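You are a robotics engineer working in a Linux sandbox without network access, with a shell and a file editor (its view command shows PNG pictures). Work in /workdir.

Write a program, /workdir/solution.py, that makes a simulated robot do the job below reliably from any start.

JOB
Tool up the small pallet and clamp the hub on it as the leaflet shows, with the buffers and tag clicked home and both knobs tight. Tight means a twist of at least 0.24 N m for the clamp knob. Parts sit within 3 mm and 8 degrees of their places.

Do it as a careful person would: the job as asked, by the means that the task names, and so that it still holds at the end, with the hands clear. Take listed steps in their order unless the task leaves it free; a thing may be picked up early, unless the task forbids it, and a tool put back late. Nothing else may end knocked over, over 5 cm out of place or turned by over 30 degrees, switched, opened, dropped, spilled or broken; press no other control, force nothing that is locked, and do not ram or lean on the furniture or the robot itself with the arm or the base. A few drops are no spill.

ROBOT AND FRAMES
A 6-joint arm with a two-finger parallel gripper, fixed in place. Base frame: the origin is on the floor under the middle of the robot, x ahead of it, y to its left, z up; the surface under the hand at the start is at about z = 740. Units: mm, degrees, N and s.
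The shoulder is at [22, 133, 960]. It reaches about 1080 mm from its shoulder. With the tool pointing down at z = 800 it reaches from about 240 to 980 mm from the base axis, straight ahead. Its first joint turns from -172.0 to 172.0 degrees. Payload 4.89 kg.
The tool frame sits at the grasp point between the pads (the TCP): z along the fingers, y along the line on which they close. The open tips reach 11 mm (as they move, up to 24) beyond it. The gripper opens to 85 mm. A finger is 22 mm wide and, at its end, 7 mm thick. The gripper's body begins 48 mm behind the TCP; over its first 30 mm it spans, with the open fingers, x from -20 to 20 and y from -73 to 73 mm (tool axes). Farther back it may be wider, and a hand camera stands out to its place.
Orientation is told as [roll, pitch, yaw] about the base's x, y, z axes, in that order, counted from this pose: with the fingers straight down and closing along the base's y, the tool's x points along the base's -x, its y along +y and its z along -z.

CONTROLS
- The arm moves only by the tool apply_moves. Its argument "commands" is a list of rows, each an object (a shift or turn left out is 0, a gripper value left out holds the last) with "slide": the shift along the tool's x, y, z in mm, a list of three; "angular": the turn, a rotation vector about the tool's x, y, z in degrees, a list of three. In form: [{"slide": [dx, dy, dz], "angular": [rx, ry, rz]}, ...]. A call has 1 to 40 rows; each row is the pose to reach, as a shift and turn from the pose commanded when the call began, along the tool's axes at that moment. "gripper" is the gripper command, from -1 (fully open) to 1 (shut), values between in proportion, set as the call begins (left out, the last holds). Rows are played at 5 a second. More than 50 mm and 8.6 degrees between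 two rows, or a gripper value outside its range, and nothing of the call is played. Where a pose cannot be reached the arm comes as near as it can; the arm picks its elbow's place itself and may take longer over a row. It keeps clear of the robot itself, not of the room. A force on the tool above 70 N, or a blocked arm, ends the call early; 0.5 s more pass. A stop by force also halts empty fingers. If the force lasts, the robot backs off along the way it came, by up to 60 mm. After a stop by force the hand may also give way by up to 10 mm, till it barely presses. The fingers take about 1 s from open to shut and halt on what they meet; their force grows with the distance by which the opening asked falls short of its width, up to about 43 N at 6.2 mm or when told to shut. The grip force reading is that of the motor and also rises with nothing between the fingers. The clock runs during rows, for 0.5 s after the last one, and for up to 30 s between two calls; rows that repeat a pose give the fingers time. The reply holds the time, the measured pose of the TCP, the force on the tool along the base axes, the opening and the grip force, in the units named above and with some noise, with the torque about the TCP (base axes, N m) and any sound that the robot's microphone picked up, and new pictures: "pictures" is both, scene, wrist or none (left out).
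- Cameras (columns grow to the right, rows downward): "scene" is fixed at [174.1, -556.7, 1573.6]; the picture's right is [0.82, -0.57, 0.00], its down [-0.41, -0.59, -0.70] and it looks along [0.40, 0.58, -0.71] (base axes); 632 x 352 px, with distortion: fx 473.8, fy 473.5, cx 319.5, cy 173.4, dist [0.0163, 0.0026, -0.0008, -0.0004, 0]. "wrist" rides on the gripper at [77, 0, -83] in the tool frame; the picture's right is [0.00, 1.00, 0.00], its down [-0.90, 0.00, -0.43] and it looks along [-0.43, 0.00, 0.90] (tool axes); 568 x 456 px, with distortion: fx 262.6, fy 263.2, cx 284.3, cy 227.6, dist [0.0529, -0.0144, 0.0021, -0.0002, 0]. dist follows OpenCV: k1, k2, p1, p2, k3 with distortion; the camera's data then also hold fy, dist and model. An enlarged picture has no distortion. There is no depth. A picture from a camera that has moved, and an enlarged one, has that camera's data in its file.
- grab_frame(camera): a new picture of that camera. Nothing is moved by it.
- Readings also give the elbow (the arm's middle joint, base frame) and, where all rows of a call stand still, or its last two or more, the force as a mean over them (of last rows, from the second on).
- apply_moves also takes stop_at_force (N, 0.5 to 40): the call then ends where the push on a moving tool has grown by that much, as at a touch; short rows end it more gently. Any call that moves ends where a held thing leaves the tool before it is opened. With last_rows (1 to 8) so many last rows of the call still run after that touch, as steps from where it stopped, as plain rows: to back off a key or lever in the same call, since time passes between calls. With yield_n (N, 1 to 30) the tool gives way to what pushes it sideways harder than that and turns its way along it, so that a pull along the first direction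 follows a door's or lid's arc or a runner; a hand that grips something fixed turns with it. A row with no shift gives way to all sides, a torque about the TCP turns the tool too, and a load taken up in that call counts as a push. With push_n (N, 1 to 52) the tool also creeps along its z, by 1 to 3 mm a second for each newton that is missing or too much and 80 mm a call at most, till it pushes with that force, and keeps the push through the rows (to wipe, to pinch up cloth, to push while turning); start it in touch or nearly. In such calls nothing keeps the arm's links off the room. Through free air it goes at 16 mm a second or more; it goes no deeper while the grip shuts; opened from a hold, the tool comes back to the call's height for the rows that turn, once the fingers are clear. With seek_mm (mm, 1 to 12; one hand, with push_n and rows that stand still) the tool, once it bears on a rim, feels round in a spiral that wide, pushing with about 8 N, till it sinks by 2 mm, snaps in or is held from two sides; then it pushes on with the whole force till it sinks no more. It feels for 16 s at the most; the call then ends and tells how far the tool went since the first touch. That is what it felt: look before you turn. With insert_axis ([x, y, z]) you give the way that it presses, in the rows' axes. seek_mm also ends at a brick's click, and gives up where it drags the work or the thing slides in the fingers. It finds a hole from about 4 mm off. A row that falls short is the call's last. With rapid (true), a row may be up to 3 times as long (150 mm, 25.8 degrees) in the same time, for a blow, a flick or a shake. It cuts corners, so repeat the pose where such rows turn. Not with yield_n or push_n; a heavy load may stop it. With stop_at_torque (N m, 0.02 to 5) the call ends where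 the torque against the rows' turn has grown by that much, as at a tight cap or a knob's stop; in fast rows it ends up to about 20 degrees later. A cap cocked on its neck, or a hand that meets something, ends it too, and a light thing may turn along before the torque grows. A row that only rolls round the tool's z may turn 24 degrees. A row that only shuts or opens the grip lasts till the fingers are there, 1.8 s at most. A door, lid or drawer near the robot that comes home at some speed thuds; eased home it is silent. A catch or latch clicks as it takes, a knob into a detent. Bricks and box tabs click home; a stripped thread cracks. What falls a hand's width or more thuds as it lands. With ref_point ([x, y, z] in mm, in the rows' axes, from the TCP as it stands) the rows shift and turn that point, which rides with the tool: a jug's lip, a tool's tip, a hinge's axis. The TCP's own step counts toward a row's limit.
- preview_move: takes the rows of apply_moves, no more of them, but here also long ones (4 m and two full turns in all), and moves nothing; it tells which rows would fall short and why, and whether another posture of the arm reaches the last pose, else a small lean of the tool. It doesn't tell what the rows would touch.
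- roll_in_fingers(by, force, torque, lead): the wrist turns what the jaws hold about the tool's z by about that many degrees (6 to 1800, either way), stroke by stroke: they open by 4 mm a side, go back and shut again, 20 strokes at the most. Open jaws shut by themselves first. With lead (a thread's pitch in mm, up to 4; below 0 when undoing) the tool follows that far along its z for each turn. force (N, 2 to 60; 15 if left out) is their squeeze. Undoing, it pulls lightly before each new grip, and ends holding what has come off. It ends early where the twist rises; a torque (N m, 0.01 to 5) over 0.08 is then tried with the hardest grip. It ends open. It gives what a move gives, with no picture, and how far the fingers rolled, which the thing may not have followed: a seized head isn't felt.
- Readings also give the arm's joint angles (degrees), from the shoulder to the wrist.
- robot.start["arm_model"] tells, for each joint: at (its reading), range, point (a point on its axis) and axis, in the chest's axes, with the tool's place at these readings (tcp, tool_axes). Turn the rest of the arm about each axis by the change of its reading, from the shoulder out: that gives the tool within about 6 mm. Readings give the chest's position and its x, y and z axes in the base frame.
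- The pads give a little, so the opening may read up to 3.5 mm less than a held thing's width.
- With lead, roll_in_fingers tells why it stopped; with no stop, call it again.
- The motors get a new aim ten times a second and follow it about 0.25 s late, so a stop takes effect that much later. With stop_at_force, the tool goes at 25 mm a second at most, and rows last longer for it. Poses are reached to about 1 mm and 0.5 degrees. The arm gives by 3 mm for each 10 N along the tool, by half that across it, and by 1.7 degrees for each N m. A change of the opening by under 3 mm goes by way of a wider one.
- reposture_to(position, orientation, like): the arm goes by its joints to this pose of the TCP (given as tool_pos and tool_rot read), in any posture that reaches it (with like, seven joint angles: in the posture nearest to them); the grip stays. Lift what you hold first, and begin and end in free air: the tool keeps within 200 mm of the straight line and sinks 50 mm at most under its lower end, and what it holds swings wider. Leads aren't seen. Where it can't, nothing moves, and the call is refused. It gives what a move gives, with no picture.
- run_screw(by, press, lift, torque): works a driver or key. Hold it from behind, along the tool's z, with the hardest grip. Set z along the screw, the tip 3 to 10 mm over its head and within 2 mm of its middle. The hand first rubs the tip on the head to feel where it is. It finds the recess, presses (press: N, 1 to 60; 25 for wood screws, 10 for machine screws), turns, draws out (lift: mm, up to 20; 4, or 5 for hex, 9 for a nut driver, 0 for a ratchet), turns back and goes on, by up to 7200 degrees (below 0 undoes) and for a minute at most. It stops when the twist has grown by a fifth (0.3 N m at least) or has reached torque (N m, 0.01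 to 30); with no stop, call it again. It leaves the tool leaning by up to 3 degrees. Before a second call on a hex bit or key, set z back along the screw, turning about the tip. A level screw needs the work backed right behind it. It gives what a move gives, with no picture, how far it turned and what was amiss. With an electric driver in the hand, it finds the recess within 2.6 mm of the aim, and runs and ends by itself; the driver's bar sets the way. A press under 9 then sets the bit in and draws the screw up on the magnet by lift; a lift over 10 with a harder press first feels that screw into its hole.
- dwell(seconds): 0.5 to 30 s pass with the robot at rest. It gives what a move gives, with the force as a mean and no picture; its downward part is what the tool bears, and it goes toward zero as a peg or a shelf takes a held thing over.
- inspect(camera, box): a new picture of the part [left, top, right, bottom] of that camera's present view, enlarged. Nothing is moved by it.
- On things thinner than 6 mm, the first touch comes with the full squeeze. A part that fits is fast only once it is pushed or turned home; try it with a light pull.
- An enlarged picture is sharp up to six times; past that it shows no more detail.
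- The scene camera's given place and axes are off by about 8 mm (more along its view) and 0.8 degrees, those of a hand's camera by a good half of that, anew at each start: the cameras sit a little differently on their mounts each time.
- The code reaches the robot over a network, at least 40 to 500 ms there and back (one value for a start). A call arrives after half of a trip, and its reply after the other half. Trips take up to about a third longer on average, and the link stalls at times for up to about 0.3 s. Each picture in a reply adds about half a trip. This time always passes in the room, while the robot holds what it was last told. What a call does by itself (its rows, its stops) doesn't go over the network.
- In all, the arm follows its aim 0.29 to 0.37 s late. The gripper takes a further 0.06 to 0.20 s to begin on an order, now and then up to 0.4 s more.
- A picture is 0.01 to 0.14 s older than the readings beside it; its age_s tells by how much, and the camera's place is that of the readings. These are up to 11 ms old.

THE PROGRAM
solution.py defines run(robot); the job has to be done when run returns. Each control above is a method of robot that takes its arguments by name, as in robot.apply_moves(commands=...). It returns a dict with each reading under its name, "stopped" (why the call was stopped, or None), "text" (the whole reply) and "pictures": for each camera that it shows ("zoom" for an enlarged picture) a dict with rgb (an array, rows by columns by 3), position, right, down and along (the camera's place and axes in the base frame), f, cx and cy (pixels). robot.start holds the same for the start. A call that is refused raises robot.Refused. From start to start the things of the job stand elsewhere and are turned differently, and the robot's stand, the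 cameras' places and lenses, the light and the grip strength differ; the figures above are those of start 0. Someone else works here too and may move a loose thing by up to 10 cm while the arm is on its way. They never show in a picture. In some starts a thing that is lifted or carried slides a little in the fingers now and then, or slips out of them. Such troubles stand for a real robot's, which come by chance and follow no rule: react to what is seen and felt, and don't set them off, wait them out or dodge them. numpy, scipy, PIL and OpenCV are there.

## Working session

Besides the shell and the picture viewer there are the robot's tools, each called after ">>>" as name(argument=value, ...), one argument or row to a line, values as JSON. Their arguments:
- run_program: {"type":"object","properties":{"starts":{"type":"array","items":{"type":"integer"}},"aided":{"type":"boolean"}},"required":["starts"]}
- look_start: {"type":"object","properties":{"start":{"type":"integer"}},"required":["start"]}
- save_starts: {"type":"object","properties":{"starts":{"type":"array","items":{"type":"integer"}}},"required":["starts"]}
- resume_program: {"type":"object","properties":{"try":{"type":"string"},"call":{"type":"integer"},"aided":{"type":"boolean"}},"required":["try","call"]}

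Start 0 reads:
clock: 0.0
tool_pos: [380.9, 231.5, 1007.8]
tool_rot: [0.0, 0.0, 0.0]
wrist_force: [0.4, 0.4, 0.9]
moment: [0.0, 0.01, -0.02]
opening: 85.1
grasp_force: 0.0
joint angles: [16.0, -13.6, 0.0, 121.9, 108.3, 90.0, 16.0]
elbow: [-37.0, -22.2, 1371.9]
chest position: [-0.1, -0.1, 960.1]
chest axes: [[1.0, 0.0, 0.0], [0.0, 1.0, 0.0], [0.0, 0.0, 1.0]]
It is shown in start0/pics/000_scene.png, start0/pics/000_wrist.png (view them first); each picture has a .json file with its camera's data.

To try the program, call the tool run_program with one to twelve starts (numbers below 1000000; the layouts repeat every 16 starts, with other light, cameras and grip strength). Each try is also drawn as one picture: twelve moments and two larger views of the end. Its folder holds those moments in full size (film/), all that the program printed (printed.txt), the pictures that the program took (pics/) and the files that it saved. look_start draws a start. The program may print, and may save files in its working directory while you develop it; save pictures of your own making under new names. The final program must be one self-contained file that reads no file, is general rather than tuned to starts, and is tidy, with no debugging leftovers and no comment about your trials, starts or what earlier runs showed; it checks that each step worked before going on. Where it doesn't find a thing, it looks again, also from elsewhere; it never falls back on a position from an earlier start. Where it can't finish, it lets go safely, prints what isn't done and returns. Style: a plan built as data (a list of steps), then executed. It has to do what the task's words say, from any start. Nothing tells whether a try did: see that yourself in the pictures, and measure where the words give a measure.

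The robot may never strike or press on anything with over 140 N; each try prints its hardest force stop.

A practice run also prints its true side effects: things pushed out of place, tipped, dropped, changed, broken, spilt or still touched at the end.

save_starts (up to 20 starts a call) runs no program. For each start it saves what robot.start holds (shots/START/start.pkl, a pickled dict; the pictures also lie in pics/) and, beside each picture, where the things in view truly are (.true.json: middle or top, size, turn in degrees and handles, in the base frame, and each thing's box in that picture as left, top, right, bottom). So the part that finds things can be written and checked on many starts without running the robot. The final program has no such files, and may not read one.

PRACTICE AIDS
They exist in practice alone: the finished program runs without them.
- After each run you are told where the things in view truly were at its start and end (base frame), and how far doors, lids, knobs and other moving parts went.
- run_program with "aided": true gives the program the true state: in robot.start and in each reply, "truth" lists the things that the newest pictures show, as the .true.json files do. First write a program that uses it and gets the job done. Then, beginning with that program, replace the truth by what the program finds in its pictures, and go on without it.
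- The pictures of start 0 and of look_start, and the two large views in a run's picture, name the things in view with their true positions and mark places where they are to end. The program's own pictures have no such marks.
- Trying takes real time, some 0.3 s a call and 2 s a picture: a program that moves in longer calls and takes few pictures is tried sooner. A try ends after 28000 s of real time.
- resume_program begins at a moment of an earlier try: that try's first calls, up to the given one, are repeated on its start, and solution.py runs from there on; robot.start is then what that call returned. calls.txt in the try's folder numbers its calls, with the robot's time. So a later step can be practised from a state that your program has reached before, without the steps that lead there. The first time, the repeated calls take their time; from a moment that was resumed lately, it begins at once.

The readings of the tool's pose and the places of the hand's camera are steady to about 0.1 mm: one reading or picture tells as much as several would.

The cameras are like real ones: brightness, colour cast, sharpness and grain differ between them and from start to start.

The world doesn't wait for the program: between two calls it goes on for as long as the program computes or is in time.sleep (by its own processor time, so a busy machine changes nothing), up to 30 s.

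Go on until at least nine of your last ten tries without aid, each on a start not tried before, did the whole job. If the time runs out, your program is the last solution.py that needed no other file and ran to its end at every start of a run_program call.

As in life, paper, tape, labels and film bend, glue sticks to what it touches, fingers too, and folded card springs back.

```bash
cd /workdir; ls -laR . | head -50; cat start0/pics/*.json; nproc; free -g
```

```text
.:
total 16
drwxr-xr-x  4 agent agent 4096 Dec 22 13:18 .
drwxr-xr-x 22 root  root  4096 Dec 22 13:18 ..
drwxr-xr-x  2 agent agent 4096 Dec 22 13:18 pics
drwxr-xr-x  3 agent agent 4096 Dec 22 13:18 start0

./pics:
total 8
drwxr-xr-x 2 agent agent 4096 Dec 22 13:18 .
drwxr-xr-x 4 agent agent 4096 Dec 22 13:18 ..

./start0:
total 12
drwxr-xr-x 3 agent agent 4096 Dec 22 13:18 .
drwxr-xr-x 4 agent agent 4096 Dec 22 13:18 ..
drwxr-xr-x 2 agent agent 4096 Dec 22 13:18 pics

./start0/pics:
total 624
drwxr-xr-x 2 agent agent   4096 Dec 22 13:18 .
drwxr-xr-x 3 agent agent   4096 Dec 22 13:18 ..
-rw-r--r-- 1 agent agent    276 Jan  1  1970 000_scene.json
-rw-r--r-- 1 agent agent 317567 Jan  1  1970 000_scene.png
-rw-r--r-- 1 agent agent    274 Jan  1  1970 000_wrist.json
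-rw-r--r-- 1 agent agent 302810 Jan  1  1970 000_wrist.png
{"position": [174.1, -556.7, 1573.6], "right": [0.8221, -0.5693, 0.0], "down": [-0.4052, -0.5852, -0.7024], "along": [0.3999, 0.5775, -0.7118], "f": 473.8, "cx": 319.5, "cy": 173.4, "fy": 473.5, "dist": [0.0163, 0.0026, -0.0008, -0.0004, 0], "model": "radial", "age_s": 0.105}{"position": [303.4, 231.1, 1091.4], "right": [0.0015, 1.0, -0.0012], "down": [0.9032, -0.0009, 0.4292], "along": [0.4292, -0.0018, -0.9032], "f": 262.6, "cx": 284.3, "cy": 227.6, "fy": 263.2, "dist": [0.0529, -0.0144, 0.0021, -0.0002, 0], "model": "radial", "age_s": 0.123}2
               total        used        free      shared  buff/cache   available
Mem:               3           0           3           0           0           3
Swap:              0           0           0
```

View /workdir/start0/pics/000_scene.png

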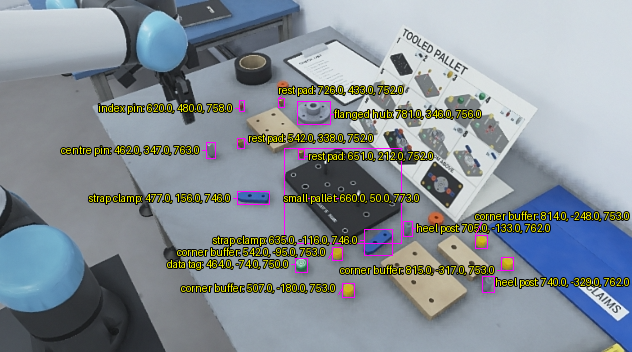

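View /workdir/start0/pics/000_wrist.png

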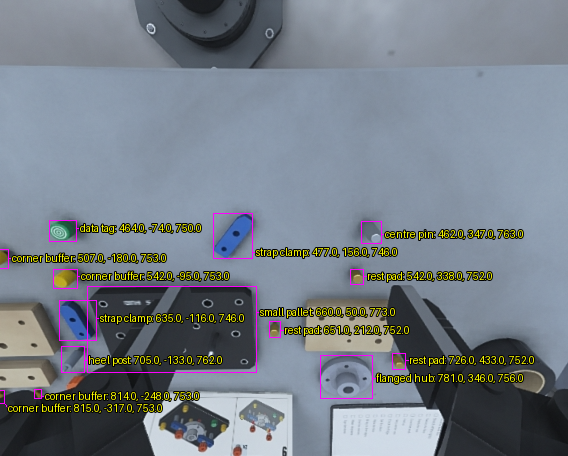

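>>> save_starts(
  starts=[0,1,2,3,4,5,6,7,8,9,10,11,12,13,14,15],
)

```text
shots/0: start.pkl, pics/000_scene.true.json, pics/000_wrist.true.json
shots/1: start.pkl, pics/000_scene.true.json, pics/000_wrist.true.json
shots/2: start.pkl, pics/000_scene.true.json, pics/000_wrist.true.json
shots/3: start.pkl, pics/000_scene.true.json, pics/000_wrist.true.json
shots/4: start.pkl, pics/000_scene.true.json, pics/000_wrist.true.json
shots/5: start.pkl, pics/000_scene.true.json, pics/000_wrist.true.json
shots/6: start.pkl, pics/000_scene.true.json, pics/000_wrist.true.json
shots/7: start.pkl, pics/000_scene.true.json, pics/000_wrist.true.json
shots/8: start.pkl, pics/000_scene.true.json, pics/000_wrist.true.json
shots/9: start.pkl, pics/000_scene.true.json, pics/000_wrist.true.json
shots/10: start.pkl, pics/000_scene.true.json, pics/000_wrist.true.json
shots/11: start.pkl, pics/000_scene.true.json, pics/000_wrist.true.json
shots/12: start.pkl, pics/000_scene.true.json, pics/000_wrist.true.json
shots/13: start.pkl, pics/000_scene.true.json, pics/000_wrist.true.json
shots/14: start.pkl, pics/000_scene.true.json, pics/000_wrist.true.json
shots/15: start.pkl, pics/000_scene.true.json, pics/000_wrist.true.json
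```

>>> look_start(
  start=1,
)

```text
clock: 0.0
tool_pos: [502.9, -259.3, 999.6]
tool_rot: [0.0, 0.0, 0.0]
wrist_force: [-0.2, -0.4, 0.8]
moment: [-0.02, 0.04, 0.01]
opening: 85.3
grasp_force: 0.0
joint angles: [-45.5, 4.1, 0.0, 107.2, 111.3, 90.0, -45.5]
elbow: [87.2, -16.5, 1384.6]
chest position: [-0.0, -0.1, 960.0]
chest axes: [[1.0, 0.0, 0.0], [0.0, 1.0, 0.0], [0.0, 0.0, 1.0]]
pictures: runs/002_start1/pics/000_scene.png, runs/002_start1/pics/000_wrist.png
```

```bash
cd /workdir; cat shots/0/pics/000_scene.true.json; echo; python3 -c "
import pickle
d=pickle.load(open('shots/0/start.pkl','rb'))
for k,v in d.items():
    if k=='pictures':
        for c in v: print(c,{a:(b if a!='rgb' else b.shape) for a,b in v[c].items()})
    else: print(k,repr(v))
"; ls shots/0/pics; python3 -V; python3 -c "import cv2,scipy,numpy;print(cv2.__version__,scipy.__version__,numpy.__version__)"; pip list 2>/dev/null
```

```text
{"time_s": 0.0, "things": [{"name": "small pallet", "centre": [660.0, 50.0, 773.0], "size": [250.0, 175.0, 65.0], "yaw": -90.0, "tilt": 0, "foot_top_z": [740.0, 805.0], "box": [284, 148, 401, 243]}, {"name": "rest pad", "centre": [542.0, 338.0, 752.0], "size": [16.0, 16.0, 25.0], "yaw": -16.0, "tilt": 0, "foot_top_z": [740.0, 765.0], "box": [237, 138, 244, 148]}, {"name": "rest pad", "centre": [726.0, 433.0, 752.0], "size": [16.0, 16.0, 25.0], "yaw": -16.0, "tilt": 0, "foot_top_z": [740.0, 765.0], "box": [278, 98, 284, 107]}, {"name": "rest pad", "centre": [651.0, 212.0, 752.0], "size": [16.0, 16.0, 25.0], "yaw": 65.0, "tilt": 0, "foot_top_z": [740.0, 765.0], "box": [298, 149, 304, 159]}, {"name": "centre pin", "centre": [462.0, 347.0, 763.0], "size": [19.0, 19.0, 46.0], "yaw": 121.0, "tilt": 0, "foot_top_z": [740.0, 786.0], "box": [206, 142, 215, 158]},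 {"name": "index pin", "centre": [620.0, 480.0, 758.0], "size": [12.0, 12.0, 36.0], "yaw": 41.0, "tilt": 0, "foot_top_z": [740.0, 776.0], "box": [239, 100, 244, 111]}, {"name": "heel post", "centre": [740.0, -329.0, 762.0], "size": [16.0, 16.0, 44.0], "yaw": 27.0, "tilt": 0, "foot_top_z": [740.0, 784.0], "box": [482, 276, 494, 292]}, {"name": "strap clamp", "centre": [477.0, 156.0, 746.0], "size": [74.0, 24.0, 12.0], "yaw": -38.0, "tilt": 0, "foot_top_z": [740.0, 752.0], "box": [237, 191, 269, 204]}, {"name": "heel post", "centre": [705.0, -133.0, 762.0], "size": [16.0, 16.0, 44.0], "yaw": 60.0, "tilt": 0, "foot_top_z": [740.0, 784.0], "box": [403, 221, 412, 236]}, {"name": "strap clamp", "centre": [635.0, -116.0, 746.0], "size": [74.0, 24.0, 12.0], "yaw": 7.0, "tilt": 0, "foot_top_z": [740.0, 752.0], "box": [364, 229, 392, 255]}, {"name": "flanged hub", "centre": [781.0, 346.0, 756.0], "size": [96.0, 96.0, 32.0], "yaw": -86.0, "tilt": 0, "foot_top_z": [740.0, 772.0], "box": [297, 101, 330, 124]}, {"name": "corner buffer", "centre": [542.0, -95.0, 753.0], "size": [22.0, 22.0, 27.0], "yaw": 65.0, "tilt": 0, "foot_top_z": [740.0, 767.0], "box": [332, 247, 342, 260]}, {"name": "corner buffer", "centre": [815.0, -317.0, 753.0], "size": [22.0, 22.0, 27.0], "yaw": -98.0, "tilt": 0, "foot_top_z": [740.0, 767.0], "box": [501, 257, 513, 270]}, {"name": "corner buffer", "centre": [507.0, -180.0, 753.0], "size": [22.0, 22.0, 27.0], "yaw": -40.0, "tilt": 0, "foot_top_z": [740.0, 767.0], "box": [342, 283, 354, 297]}, {"name": "corner buffer", "centre": [814.0, -248.0, 753.0], "size": [22.0, 22.0, 27.0], "yaw": -20.0, "tilt": 0, "foot_top_z": [740.0, 767.0], "box": [475, 235, 487, 248]}, {"name": "data tag", "centre": [464.0, -74.0, 750.0], "size": [26.0, 26.0, 21.0], "yaw": -127.0, "tilt":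 0, "foot_top_z": [740.0, 761.0], "box": [295, 258, 307, 272]}]}
stopped None
text 'clock: 0.0\ntool_pos: [380.9, 231.5, 1007.8]\ntool_rot: [0.0, 0.0, 0.0]\nwrist_force: [0.4, 0.4, 0.9]\nmoment: [0.0, 0.01, -0.02]\nopening: 85.1\ngrasp_force: 0.0\njoint angles: [16.0, -13.6, 0.0, 121.9, 108.3, 90.0, 16.0]\nelbow: [-37.0, -22.2, 1371.9]\nchest position: [-0.1, -0.1, 960.1]\nchest axes: [[1.0, 0.0, 0.0], [0.0, 1.0, 0.0], [0.0, 0.0, 1.0]]'
clock 0.0
tool_pos [380.9, 231.5, 1007.8]
tool_rot [0.0, 0.0, 0.0]
wrist_force [0.4, 0.4, 0.9]
moment [0.0, 0.01, -0.02]
opening 85.1
grasp_force 0.0
joint angles [16.0, -13.6, 0.0, 121.9, 108.3, 90.0, 16.0]
elbow [-37.0, -22.2, 1371.9]
chest position [-0.1, -0.1, 960.1]
chest axes [[1.0, 0.0, 0.0], [0.0, 1.0, 0.0], [0.0, 0.0, 1.0]]
scene {'position': array([ 174.1, -556.7, 1573.6]), 'right': array([ 0.8221, -0.5693,  0.    ]), 'down': array([-0.4052, -0.5852, -0.7024]), 'along': array([ 0.3999,  0.5775, -0.7118]), 'f': 473.8, 'cx': 319.5, 'cy': 173.4, 'fy': 473.5, 'dist': array([ 0.0163,  0.0026, -0.0008, -0.0004,  0.    ]), 'model': 'radial', 'age_s': 0.105, 'rgb': (352, 632, 3)}
wrist {'position': array([ 303.4,  231.1, 1091.4]), 'right': array([ 0.0015,  1.    , -0.0012]), 'down': array([ 9.032e-01, -9.000e-04,  4.292e-01]), 'along': array([ 0.4292, -0.0018, -0.9032]), 'f': 262.6, 'cx': 284.3, 'cy': 227.6, 'fy': 263.2, 'dist': array([ 0.0529, -0.0144,  0.0021, -0.0002,  0.    ]), 'model': 'radial', 'age_s': 0.123, 'rgb': (456, 568, 3)}
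arm_model {'at': [16.01, -13.6, 0.0, 121.91, 108.31, 90.0, 16.0], 'range': [[-170.0, 170.0], [-95.0, 112.0], [0.0, 0.0], [2.0, 164.0], [-66.0, 273.0], [-170.0, 170.0], [-175.0, 175.0]], 'point': [[60.0, 0.0, 0.0], [21.9, 132.7, 0.0], [21.9, 132.7, 0.0], [-38.0, -20.8, 413.1], [319.8, 81.8, 289.9], [284.7, 203.9, 289.9], [380.9, 231.5, 189.9]], 'axis': [[0.0, 0.0, 1.0], [-0.2757, 0.9612, 0.0], [0.0, 0.0, 0.0], [-0.2757, 0.9612, 0.0], [0.2757, -0.9612, 0.0], [-0.9612, -0.2757, 0.0001], [-0.0001, 0.0, -1.0]], 'slides': [False, False, False, False, False, False, False], 'tcp': [380.9, 231.5, 47.9], 'tool_axes': [[-1.0, -0.0001, 0.0001], [-0.0001, 1.0, 0.0], [-0.0001, 0.0, -1.0]]}
000_scene.json
000_scene.png
000_scene.true.json
000_wrist.json
000_wrist.png
000_wrist.true.json
Python 3.13.15
4.12.0 1.16.1 2.3.5
```

View /workdir/runs/002_start1/pics/000_scene.png

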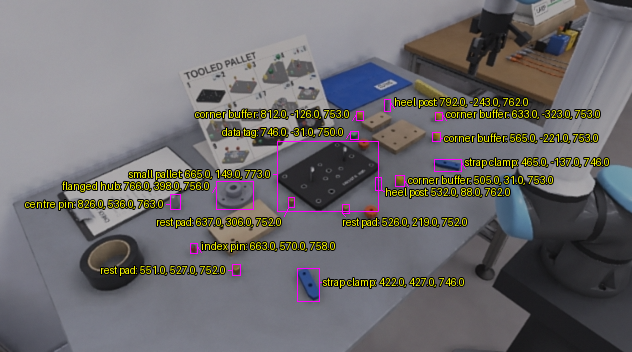

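```bash
cd /workdir; cat > solution.py <<'E'
import numpy as np, json
def run(robot):
    print(json.dumps(robot.start.get('truth'), default=str))
    for box in ([370,20,550,230],[380,30,470,110],[440,60,540,150],[385,90,470,170],[410,130,500,220],[280,140,410,245],[225,75,345,160],[370,205,520,325]):
        r=robot.inspect(camera='scene',box=box)
        print(r['text'], {k:(v if k!='rgb' else v.shape) for k,v in r['pictures']['zoom'].items()})
E
python3 -c "
from PIL import Image
W=Image.new('RGB',(632*3,352*6))
for i in range(16):
    W.paste(Image.open(f'shots/{i}/pics/000_scene.png'),(632*(i%3),352*(i//3)))
W.save('pics/all_scene.png')
"
```

```text
(no output)
```

>>> run_program(
  starts=[0],
  aided=true,
)

```text
start 0: the program ran to its end; ended at 1 s after 8 calls; force stops 0; side effects: none; picture: runs/003_start0/film.png
truly, at the start (base frame, mm): small pallet middle [660.0, 50.0, 773.0], turned -90.0 degrees; rest pad middle [542.0, 338.0, 752.0], turned -16.0 degrees; rest pad middle [726.0, 433.0, 752.0], turned -16.0 degrees; rest pad middle [651.0, 212.0, 752.0], turned 65.0 degrees; centre pin middle [462.0, 347.0, 763.0], turned 121.0 degrees; index pin middle [620.0, 480.0, 758.0], turned 41.0 degrees; heel post middle [740.0, -329.0, 762.0], turned 27.0 degrees; strap clamp middle [477.0, 156.0, 746.0], turned -38.0 degrees; heel post middle [705.0, -133.0, 762.0], turned 60.0 degrees; strap clamp middle [635.0, -116.0, 746.0], turned 7.0 degrees; flanged hub middle [781.0, 346.0, 756.0], turned -86.0 degrees; corner buffer middle [542.0, -95.0, 753.0], turned 65.0 degrees; corner buffer middle [815.0, -317.0, 753.0], turned -98.0 degrees; corner buffer middle [507.0, -180.0, 753.0], turned -40.0 degrees; corner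 buffer middle [814.0, -248.0, 753.0], turned -20.0 degrees; data tag middle [464.0, -74.0, 750.0], turned -127.0 degrees
truly, at the end (base frame, mm): small pallet middle [660.0, 50.0, 773.0], turned -90.0 degrees; rest pad middle [542.0, 338.0, 752.0], turned -16.0 degrees; rest pad middle [726.0, 433.0, 752.0], turned -16.0 degrees; rest pad middle [651.0, 212.0, 752.0], turned 65.0 degrees; centre pin middle [462.0, 347.0, 763.0], turned 121.0 degrees; index pin middle [620.0, 480.0, 758.0], turned 41.0 degrees; heel post middle [740.0, -329.0, 762.0], turned 27.0 degrees; strap clamp middle [477.0, 156.0, 746.0], turned -38.0 degrees; heel post middle [705.0, -133.0, 762.0], turned 60.0 degrees; strap clamp middle [635.0, -116.0, 746.0], turned 7.0 degrees; flanged hub middle [781.0, 346.0, 756.0], turned -86.0 degrees; corner buffer middle [542.0, -95.0, 753.0], turned 65.0 degrees; corner buffer middle [815.0, -317.0, 753.0], turned -98.0 degrees; corner buffer middle [507.0, -180.0, 753.0], turned -40.0 degrees; corner buffer middle [814.0, -248.0, 753.0], turned -20.0 degrees; data tag middle [464.0, -74.0, 750.0], turned -127.0 degrees
26.0, 26.0, 21.0], "yaw": -127.0, "tilt": 0, "foot_top_z": [740.0, 761.0]}]
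1.67 times; it has an f, cx and cy of its own {'position': array([ 174.1, -556.7, 1573.6]), 'right': array([ 0.8221, -0.5693,  0.    ]), 'down': array([-0.4052, -0.5852, -0.7024]), 'along': array([ 0.3999,  0.5775, -0.7118]), 'f': 793.1, 'cx': 91.5, 'cy': 256.2, 'age_s': 0.132, 'rgb': (351, 632, 3)}
4.39 times; it has an f, cx and cy of its own {'position': array([ 174.1, -556.7, 1573.6]), 'right': array([ 0.8221, -0.5693,  0.    ]), 'down': array([-0.4052, -0.5852, -0.7024]), 'along': array([ 0.3999,  0.5775, -0.7118]), 'f': 2082.3, 'cx': -147.0, 'cy': 629.0, 'age_s': 0.129, 'rgb': (351, 632, 3)}
3.90 times; it has an f, cx and cy of its own {'position': array([ 174.1, -556.7, 1573.6]), 'right': array([ 0.8221, -0.5693,  0.    ]), 'down': array([-0.4052, -0.5852, -0.7024]), 'along': array([ 0.3999,  0.5775, -0.7118]), 'f': 1850.1, 'cx': -347.9, 'cy': 441.7, 'age_s': 0.116, 'rgb': (351, 632, 3)}
4.39 times; it has an f, cx and cy of its own {'position': array([ 174.1, -556.7, 1573.6]), 'right': array([ 0.8221, -0.5693,  0.    ]), 'down': array([-0.4052, -0.5852, -0.7024]), 'along': array([ 0.3999,  0.5775, -0.7118]), 'f': 2080.2, 'cx': -157.8, 'cy': 365.7, 'age_s': 0.113, 'rgb': (351, 632, 3)}
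3.90 times; it has an f, cx and cy of its own {'position': array([ 174.1, -556.7, 1573.6]), 'right': array([ 0.8221, -0.5693,  0.    ]), 'down': array([-0.4052, -0.5852, -0.7024]), 'along': array([ 0.3999,  0.5775, -0.7118]), 'f': 1848.4, 'cx': -211.9, 'cy': 169.1, 'age_s': 0.11, 'rgb': (351, 632, 3)}
3.34 times; it has an f, cx and cy of its own {'position': array([ 174.1, -556.7, 1573.6]), 'right': array([ 0.8221, -0.5693,  0.    ]), 'down': array([-0.4052, -0.5852, -0.7024]), 'along': array([ 0.3999,  0.5775, -0.7118]), 'f': 1583.1, 'cx': 230.7, 'cy': 111.6, 'age_s': 0.13, 'rgb': (351, 632, 3)}
4.13 times; it has an f, cx and cy of its own {'position': array([ 174.1, -556.7, 1573.6]), 'right': array([ 0.8221, -0.5693,  0.    ]), 'down': array([-0.4052, -0.5852, -0.7024]), 'along': array([ 0.3999,  0.5775, -0.7118]), 'f': 1958.4, 'cx': 458.3, 'cy': 406.3, 'age_s': 0.127, 'rgb': (351, 632, 3)}
2.93 times; it has an f, cx and cy of its own {'position': array([ 174.1, -556.7, 1573.6]), 'right': array([ 0.8221, -0.5693,  0.    ]), 'down': array([-0.4052, -0.5852, -0.7024]), 'along': array([ 0.3999,  0.5775, -0.7118]), 'f': 1387.3, 'cx': -50.7, 'cy': -92.7, 'age_s': 0.124, 'rgb': (351, 632, 3)}
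```

View /workdir/pics/all_scene.png

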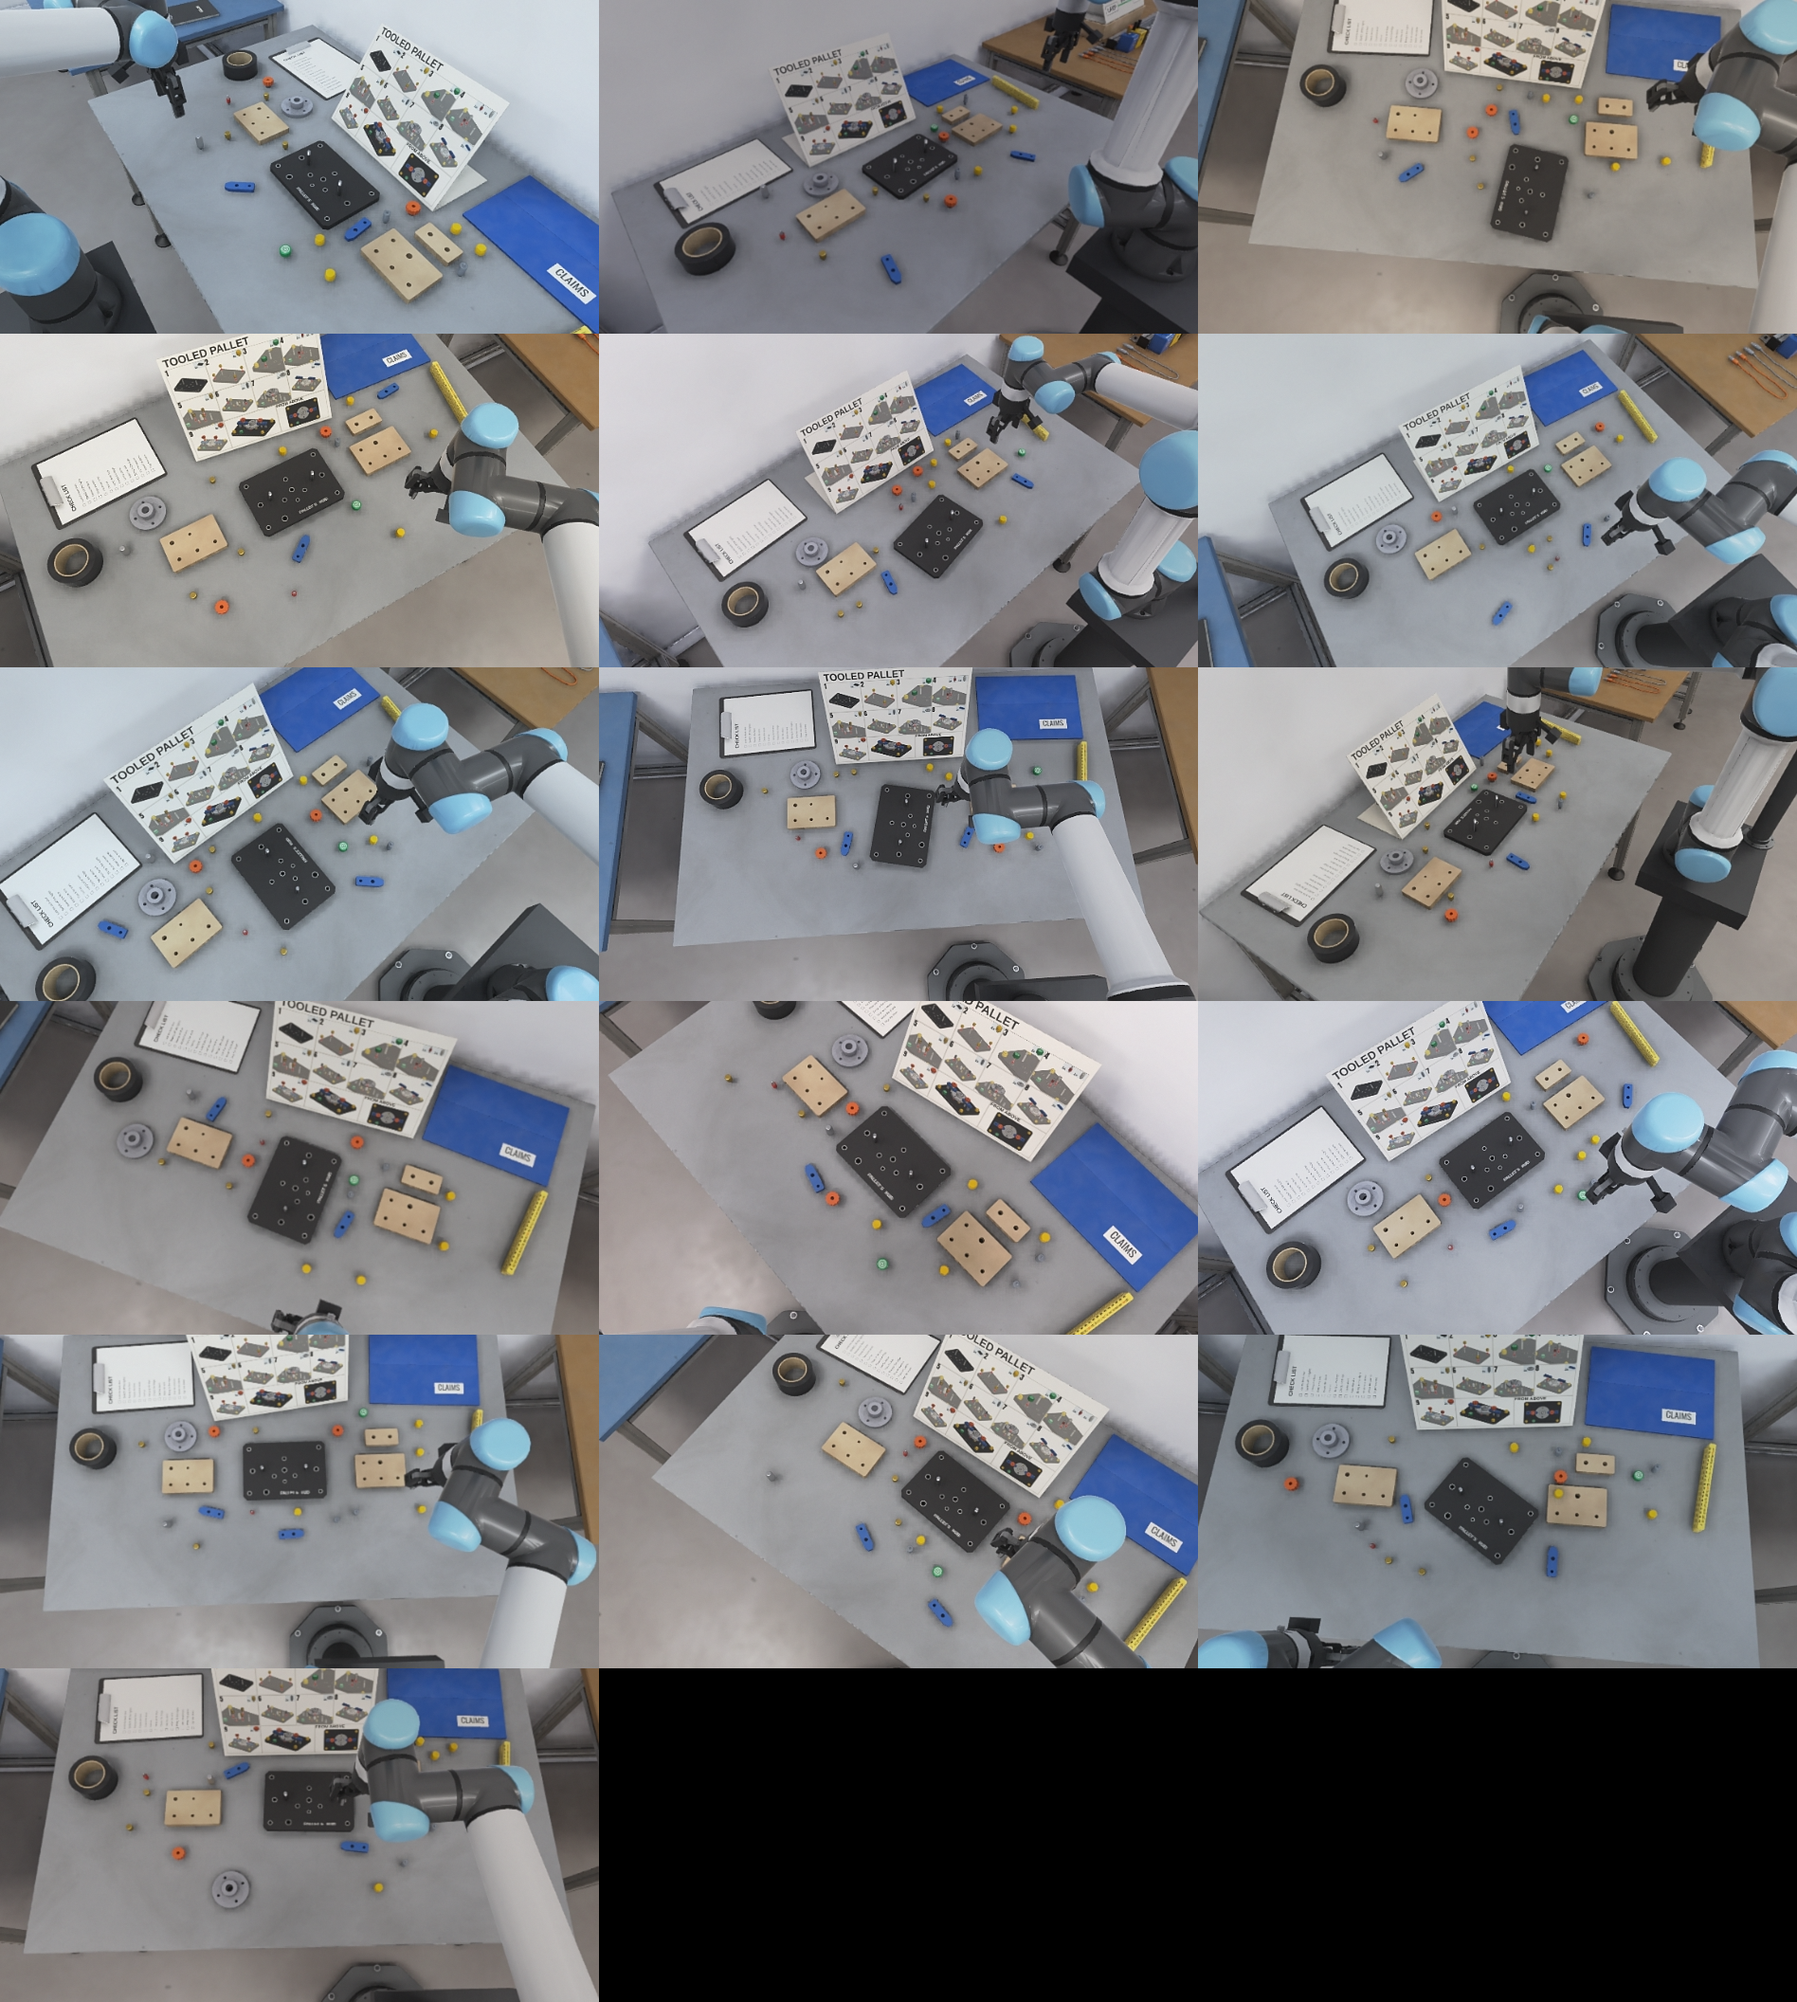

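```bash
cd /workdir; ls runs/003_start0 runs/003_start0/*; cat runs/003_start0/calls.txt; python3 -c "
from PIL import Image
import glob
fs=sorted(glob.glob('runs/003_start0/pics/*zoom*.png'));print(fs)
W=Image.new('RGB',(632*2,352*4))
for i,f in enumerate(fs):
    W.paste(Image.open(f),(632*(i%2),352*(i//2)))
W.save('pics/z.png')
"; head -c 1500 runs/003_start0/printed.txt
```

```text
runs/003_start0/calls.txt
runs/003_start0/film.png
runs/003_start0/printed.txt
runs/003_start0/solution.py

runs/003_start0:
calls.txt
film
film.png
pics
printed.txt
solution.py

runs/003_start0/film:
00_0s.png
01_0s.png
02_0s.png
03_0s.png
04_0s.png
05_0s.png
06_1s.png
07_1s.png
08_1s.png
09_1s.png
10_1s.png
11_1s.png

runs/003_start0/pics:
000_scene.json
000_scene.png
000_wrist.json
000_wrist.png
001_zoom.json
001_zoom.png
002_zoom.json
002_zoom.png
003_zoom.json
003_zoom.png
004_zoom.json
004_zoom.png
005_zoom.json
005_zoom.png
006_zoom.json
006_zoom.png
007_zoom.json
007_zoom.png
008_zoom.json
008_zoom.png
1 0.1 s inspect
2 0.2 s inspect
3 0.3 s inspect
4 0.4 s inspect
5 0.6 s inspect
6 0.7 s inspect
7 0.8 s inspect
8 0.9 s inspect
['runs/003_start0/pics/001_zoom.png', 'runs/003_start0/pics/002_zoom.png', 'runs/003_start0/pics/003_zoom.png', 'runs/003_start0/pics/004_zoom.png', 'runs/003_start0/pics/005_zoom.png', 'runs/003_start0/pics/006_zoom.png', 'runs/003_start0/pics/007_zoom.png', 'runs/003_start0/pics/008_zoom.png']
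[{"name": "small pallet", "centre": [660.0, 50.0, 773.0], "size": [250.0, 175.0, 65.0], "yaw": -90.0, "tilt": 0, "foot_top_z": [740.0, 805.0]}, {"name": "rest pad", "centre": [542.0, 338.0, 752.0], "size": [16.0, 16.0, 25.0], "yaw": -16.0, "tilt": 0, "foot_top_z": [740.0, 765.0]}, {"name": "rest pad", "centre": [726.0, 433.0, 752.0], "size": [16.0, 16.0, 25.0], "yaw": -16.0, "tilt": 0, "foot_top_z": [740.0, 765.0]}, {"name": "rest pad", "centre": [651.0, 212.0, 752.0], "size": [16.0, 16.0, 25.0], "yaw": 65.0, "tilt": 0, "foot_top_z": [740.0, 765.0]}, {"name": "centre pin", "centre": [462.0, 347.0, 763.0], "size": [19.0, 19.0, 46.0], "yaw": 121.0, "tilt": 0, "foot_top_z": [740.0, 786.0]}, {"name": "index pin", "centre": [620.0, 480.0, 758.0], "size": [12.0, 12.0, 36.0], "yaw": 41.0, "tilt": 0, "foot_top_z": [740.0, 776.0]}, {"name": "heel post", "centre": [740.0, -329.0, 762.0], "size": [16.0, 16.0, 44.0], "yaw": 27.0, "tilt": 0, "foot_top_z": [740.0, 784.0]}, {"name": "strap clamp", "centre": [477.0, 156.0, 746.0], "size": [74.0, 24.0, 12.0], "yaw": -38.0, "tilt": 0, "foot_top_z": [740.0, 752.0]}, {"name": "heel post", "centre": [705.0, -133.0, 762.0], "size": [16.0, 16.0, 44.0], "yaw": 60.0, "tilt": 0, "foot_top_z": [740.0, 784.0]}, {"name": "strap clamp", "centre": [635.0, -116.0, 746.0], "size": [74.0, 24.0, 12.0], "yaw": 7.0, "tilt": 0, "foot_top_z": [740.0, 752.0]}, {"name": "flanged hub", "centre": [781.0, 346.0, 756.0], "size": [96.0, 96.0, 32.0], "yaw": -86.0, "tilt":
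```

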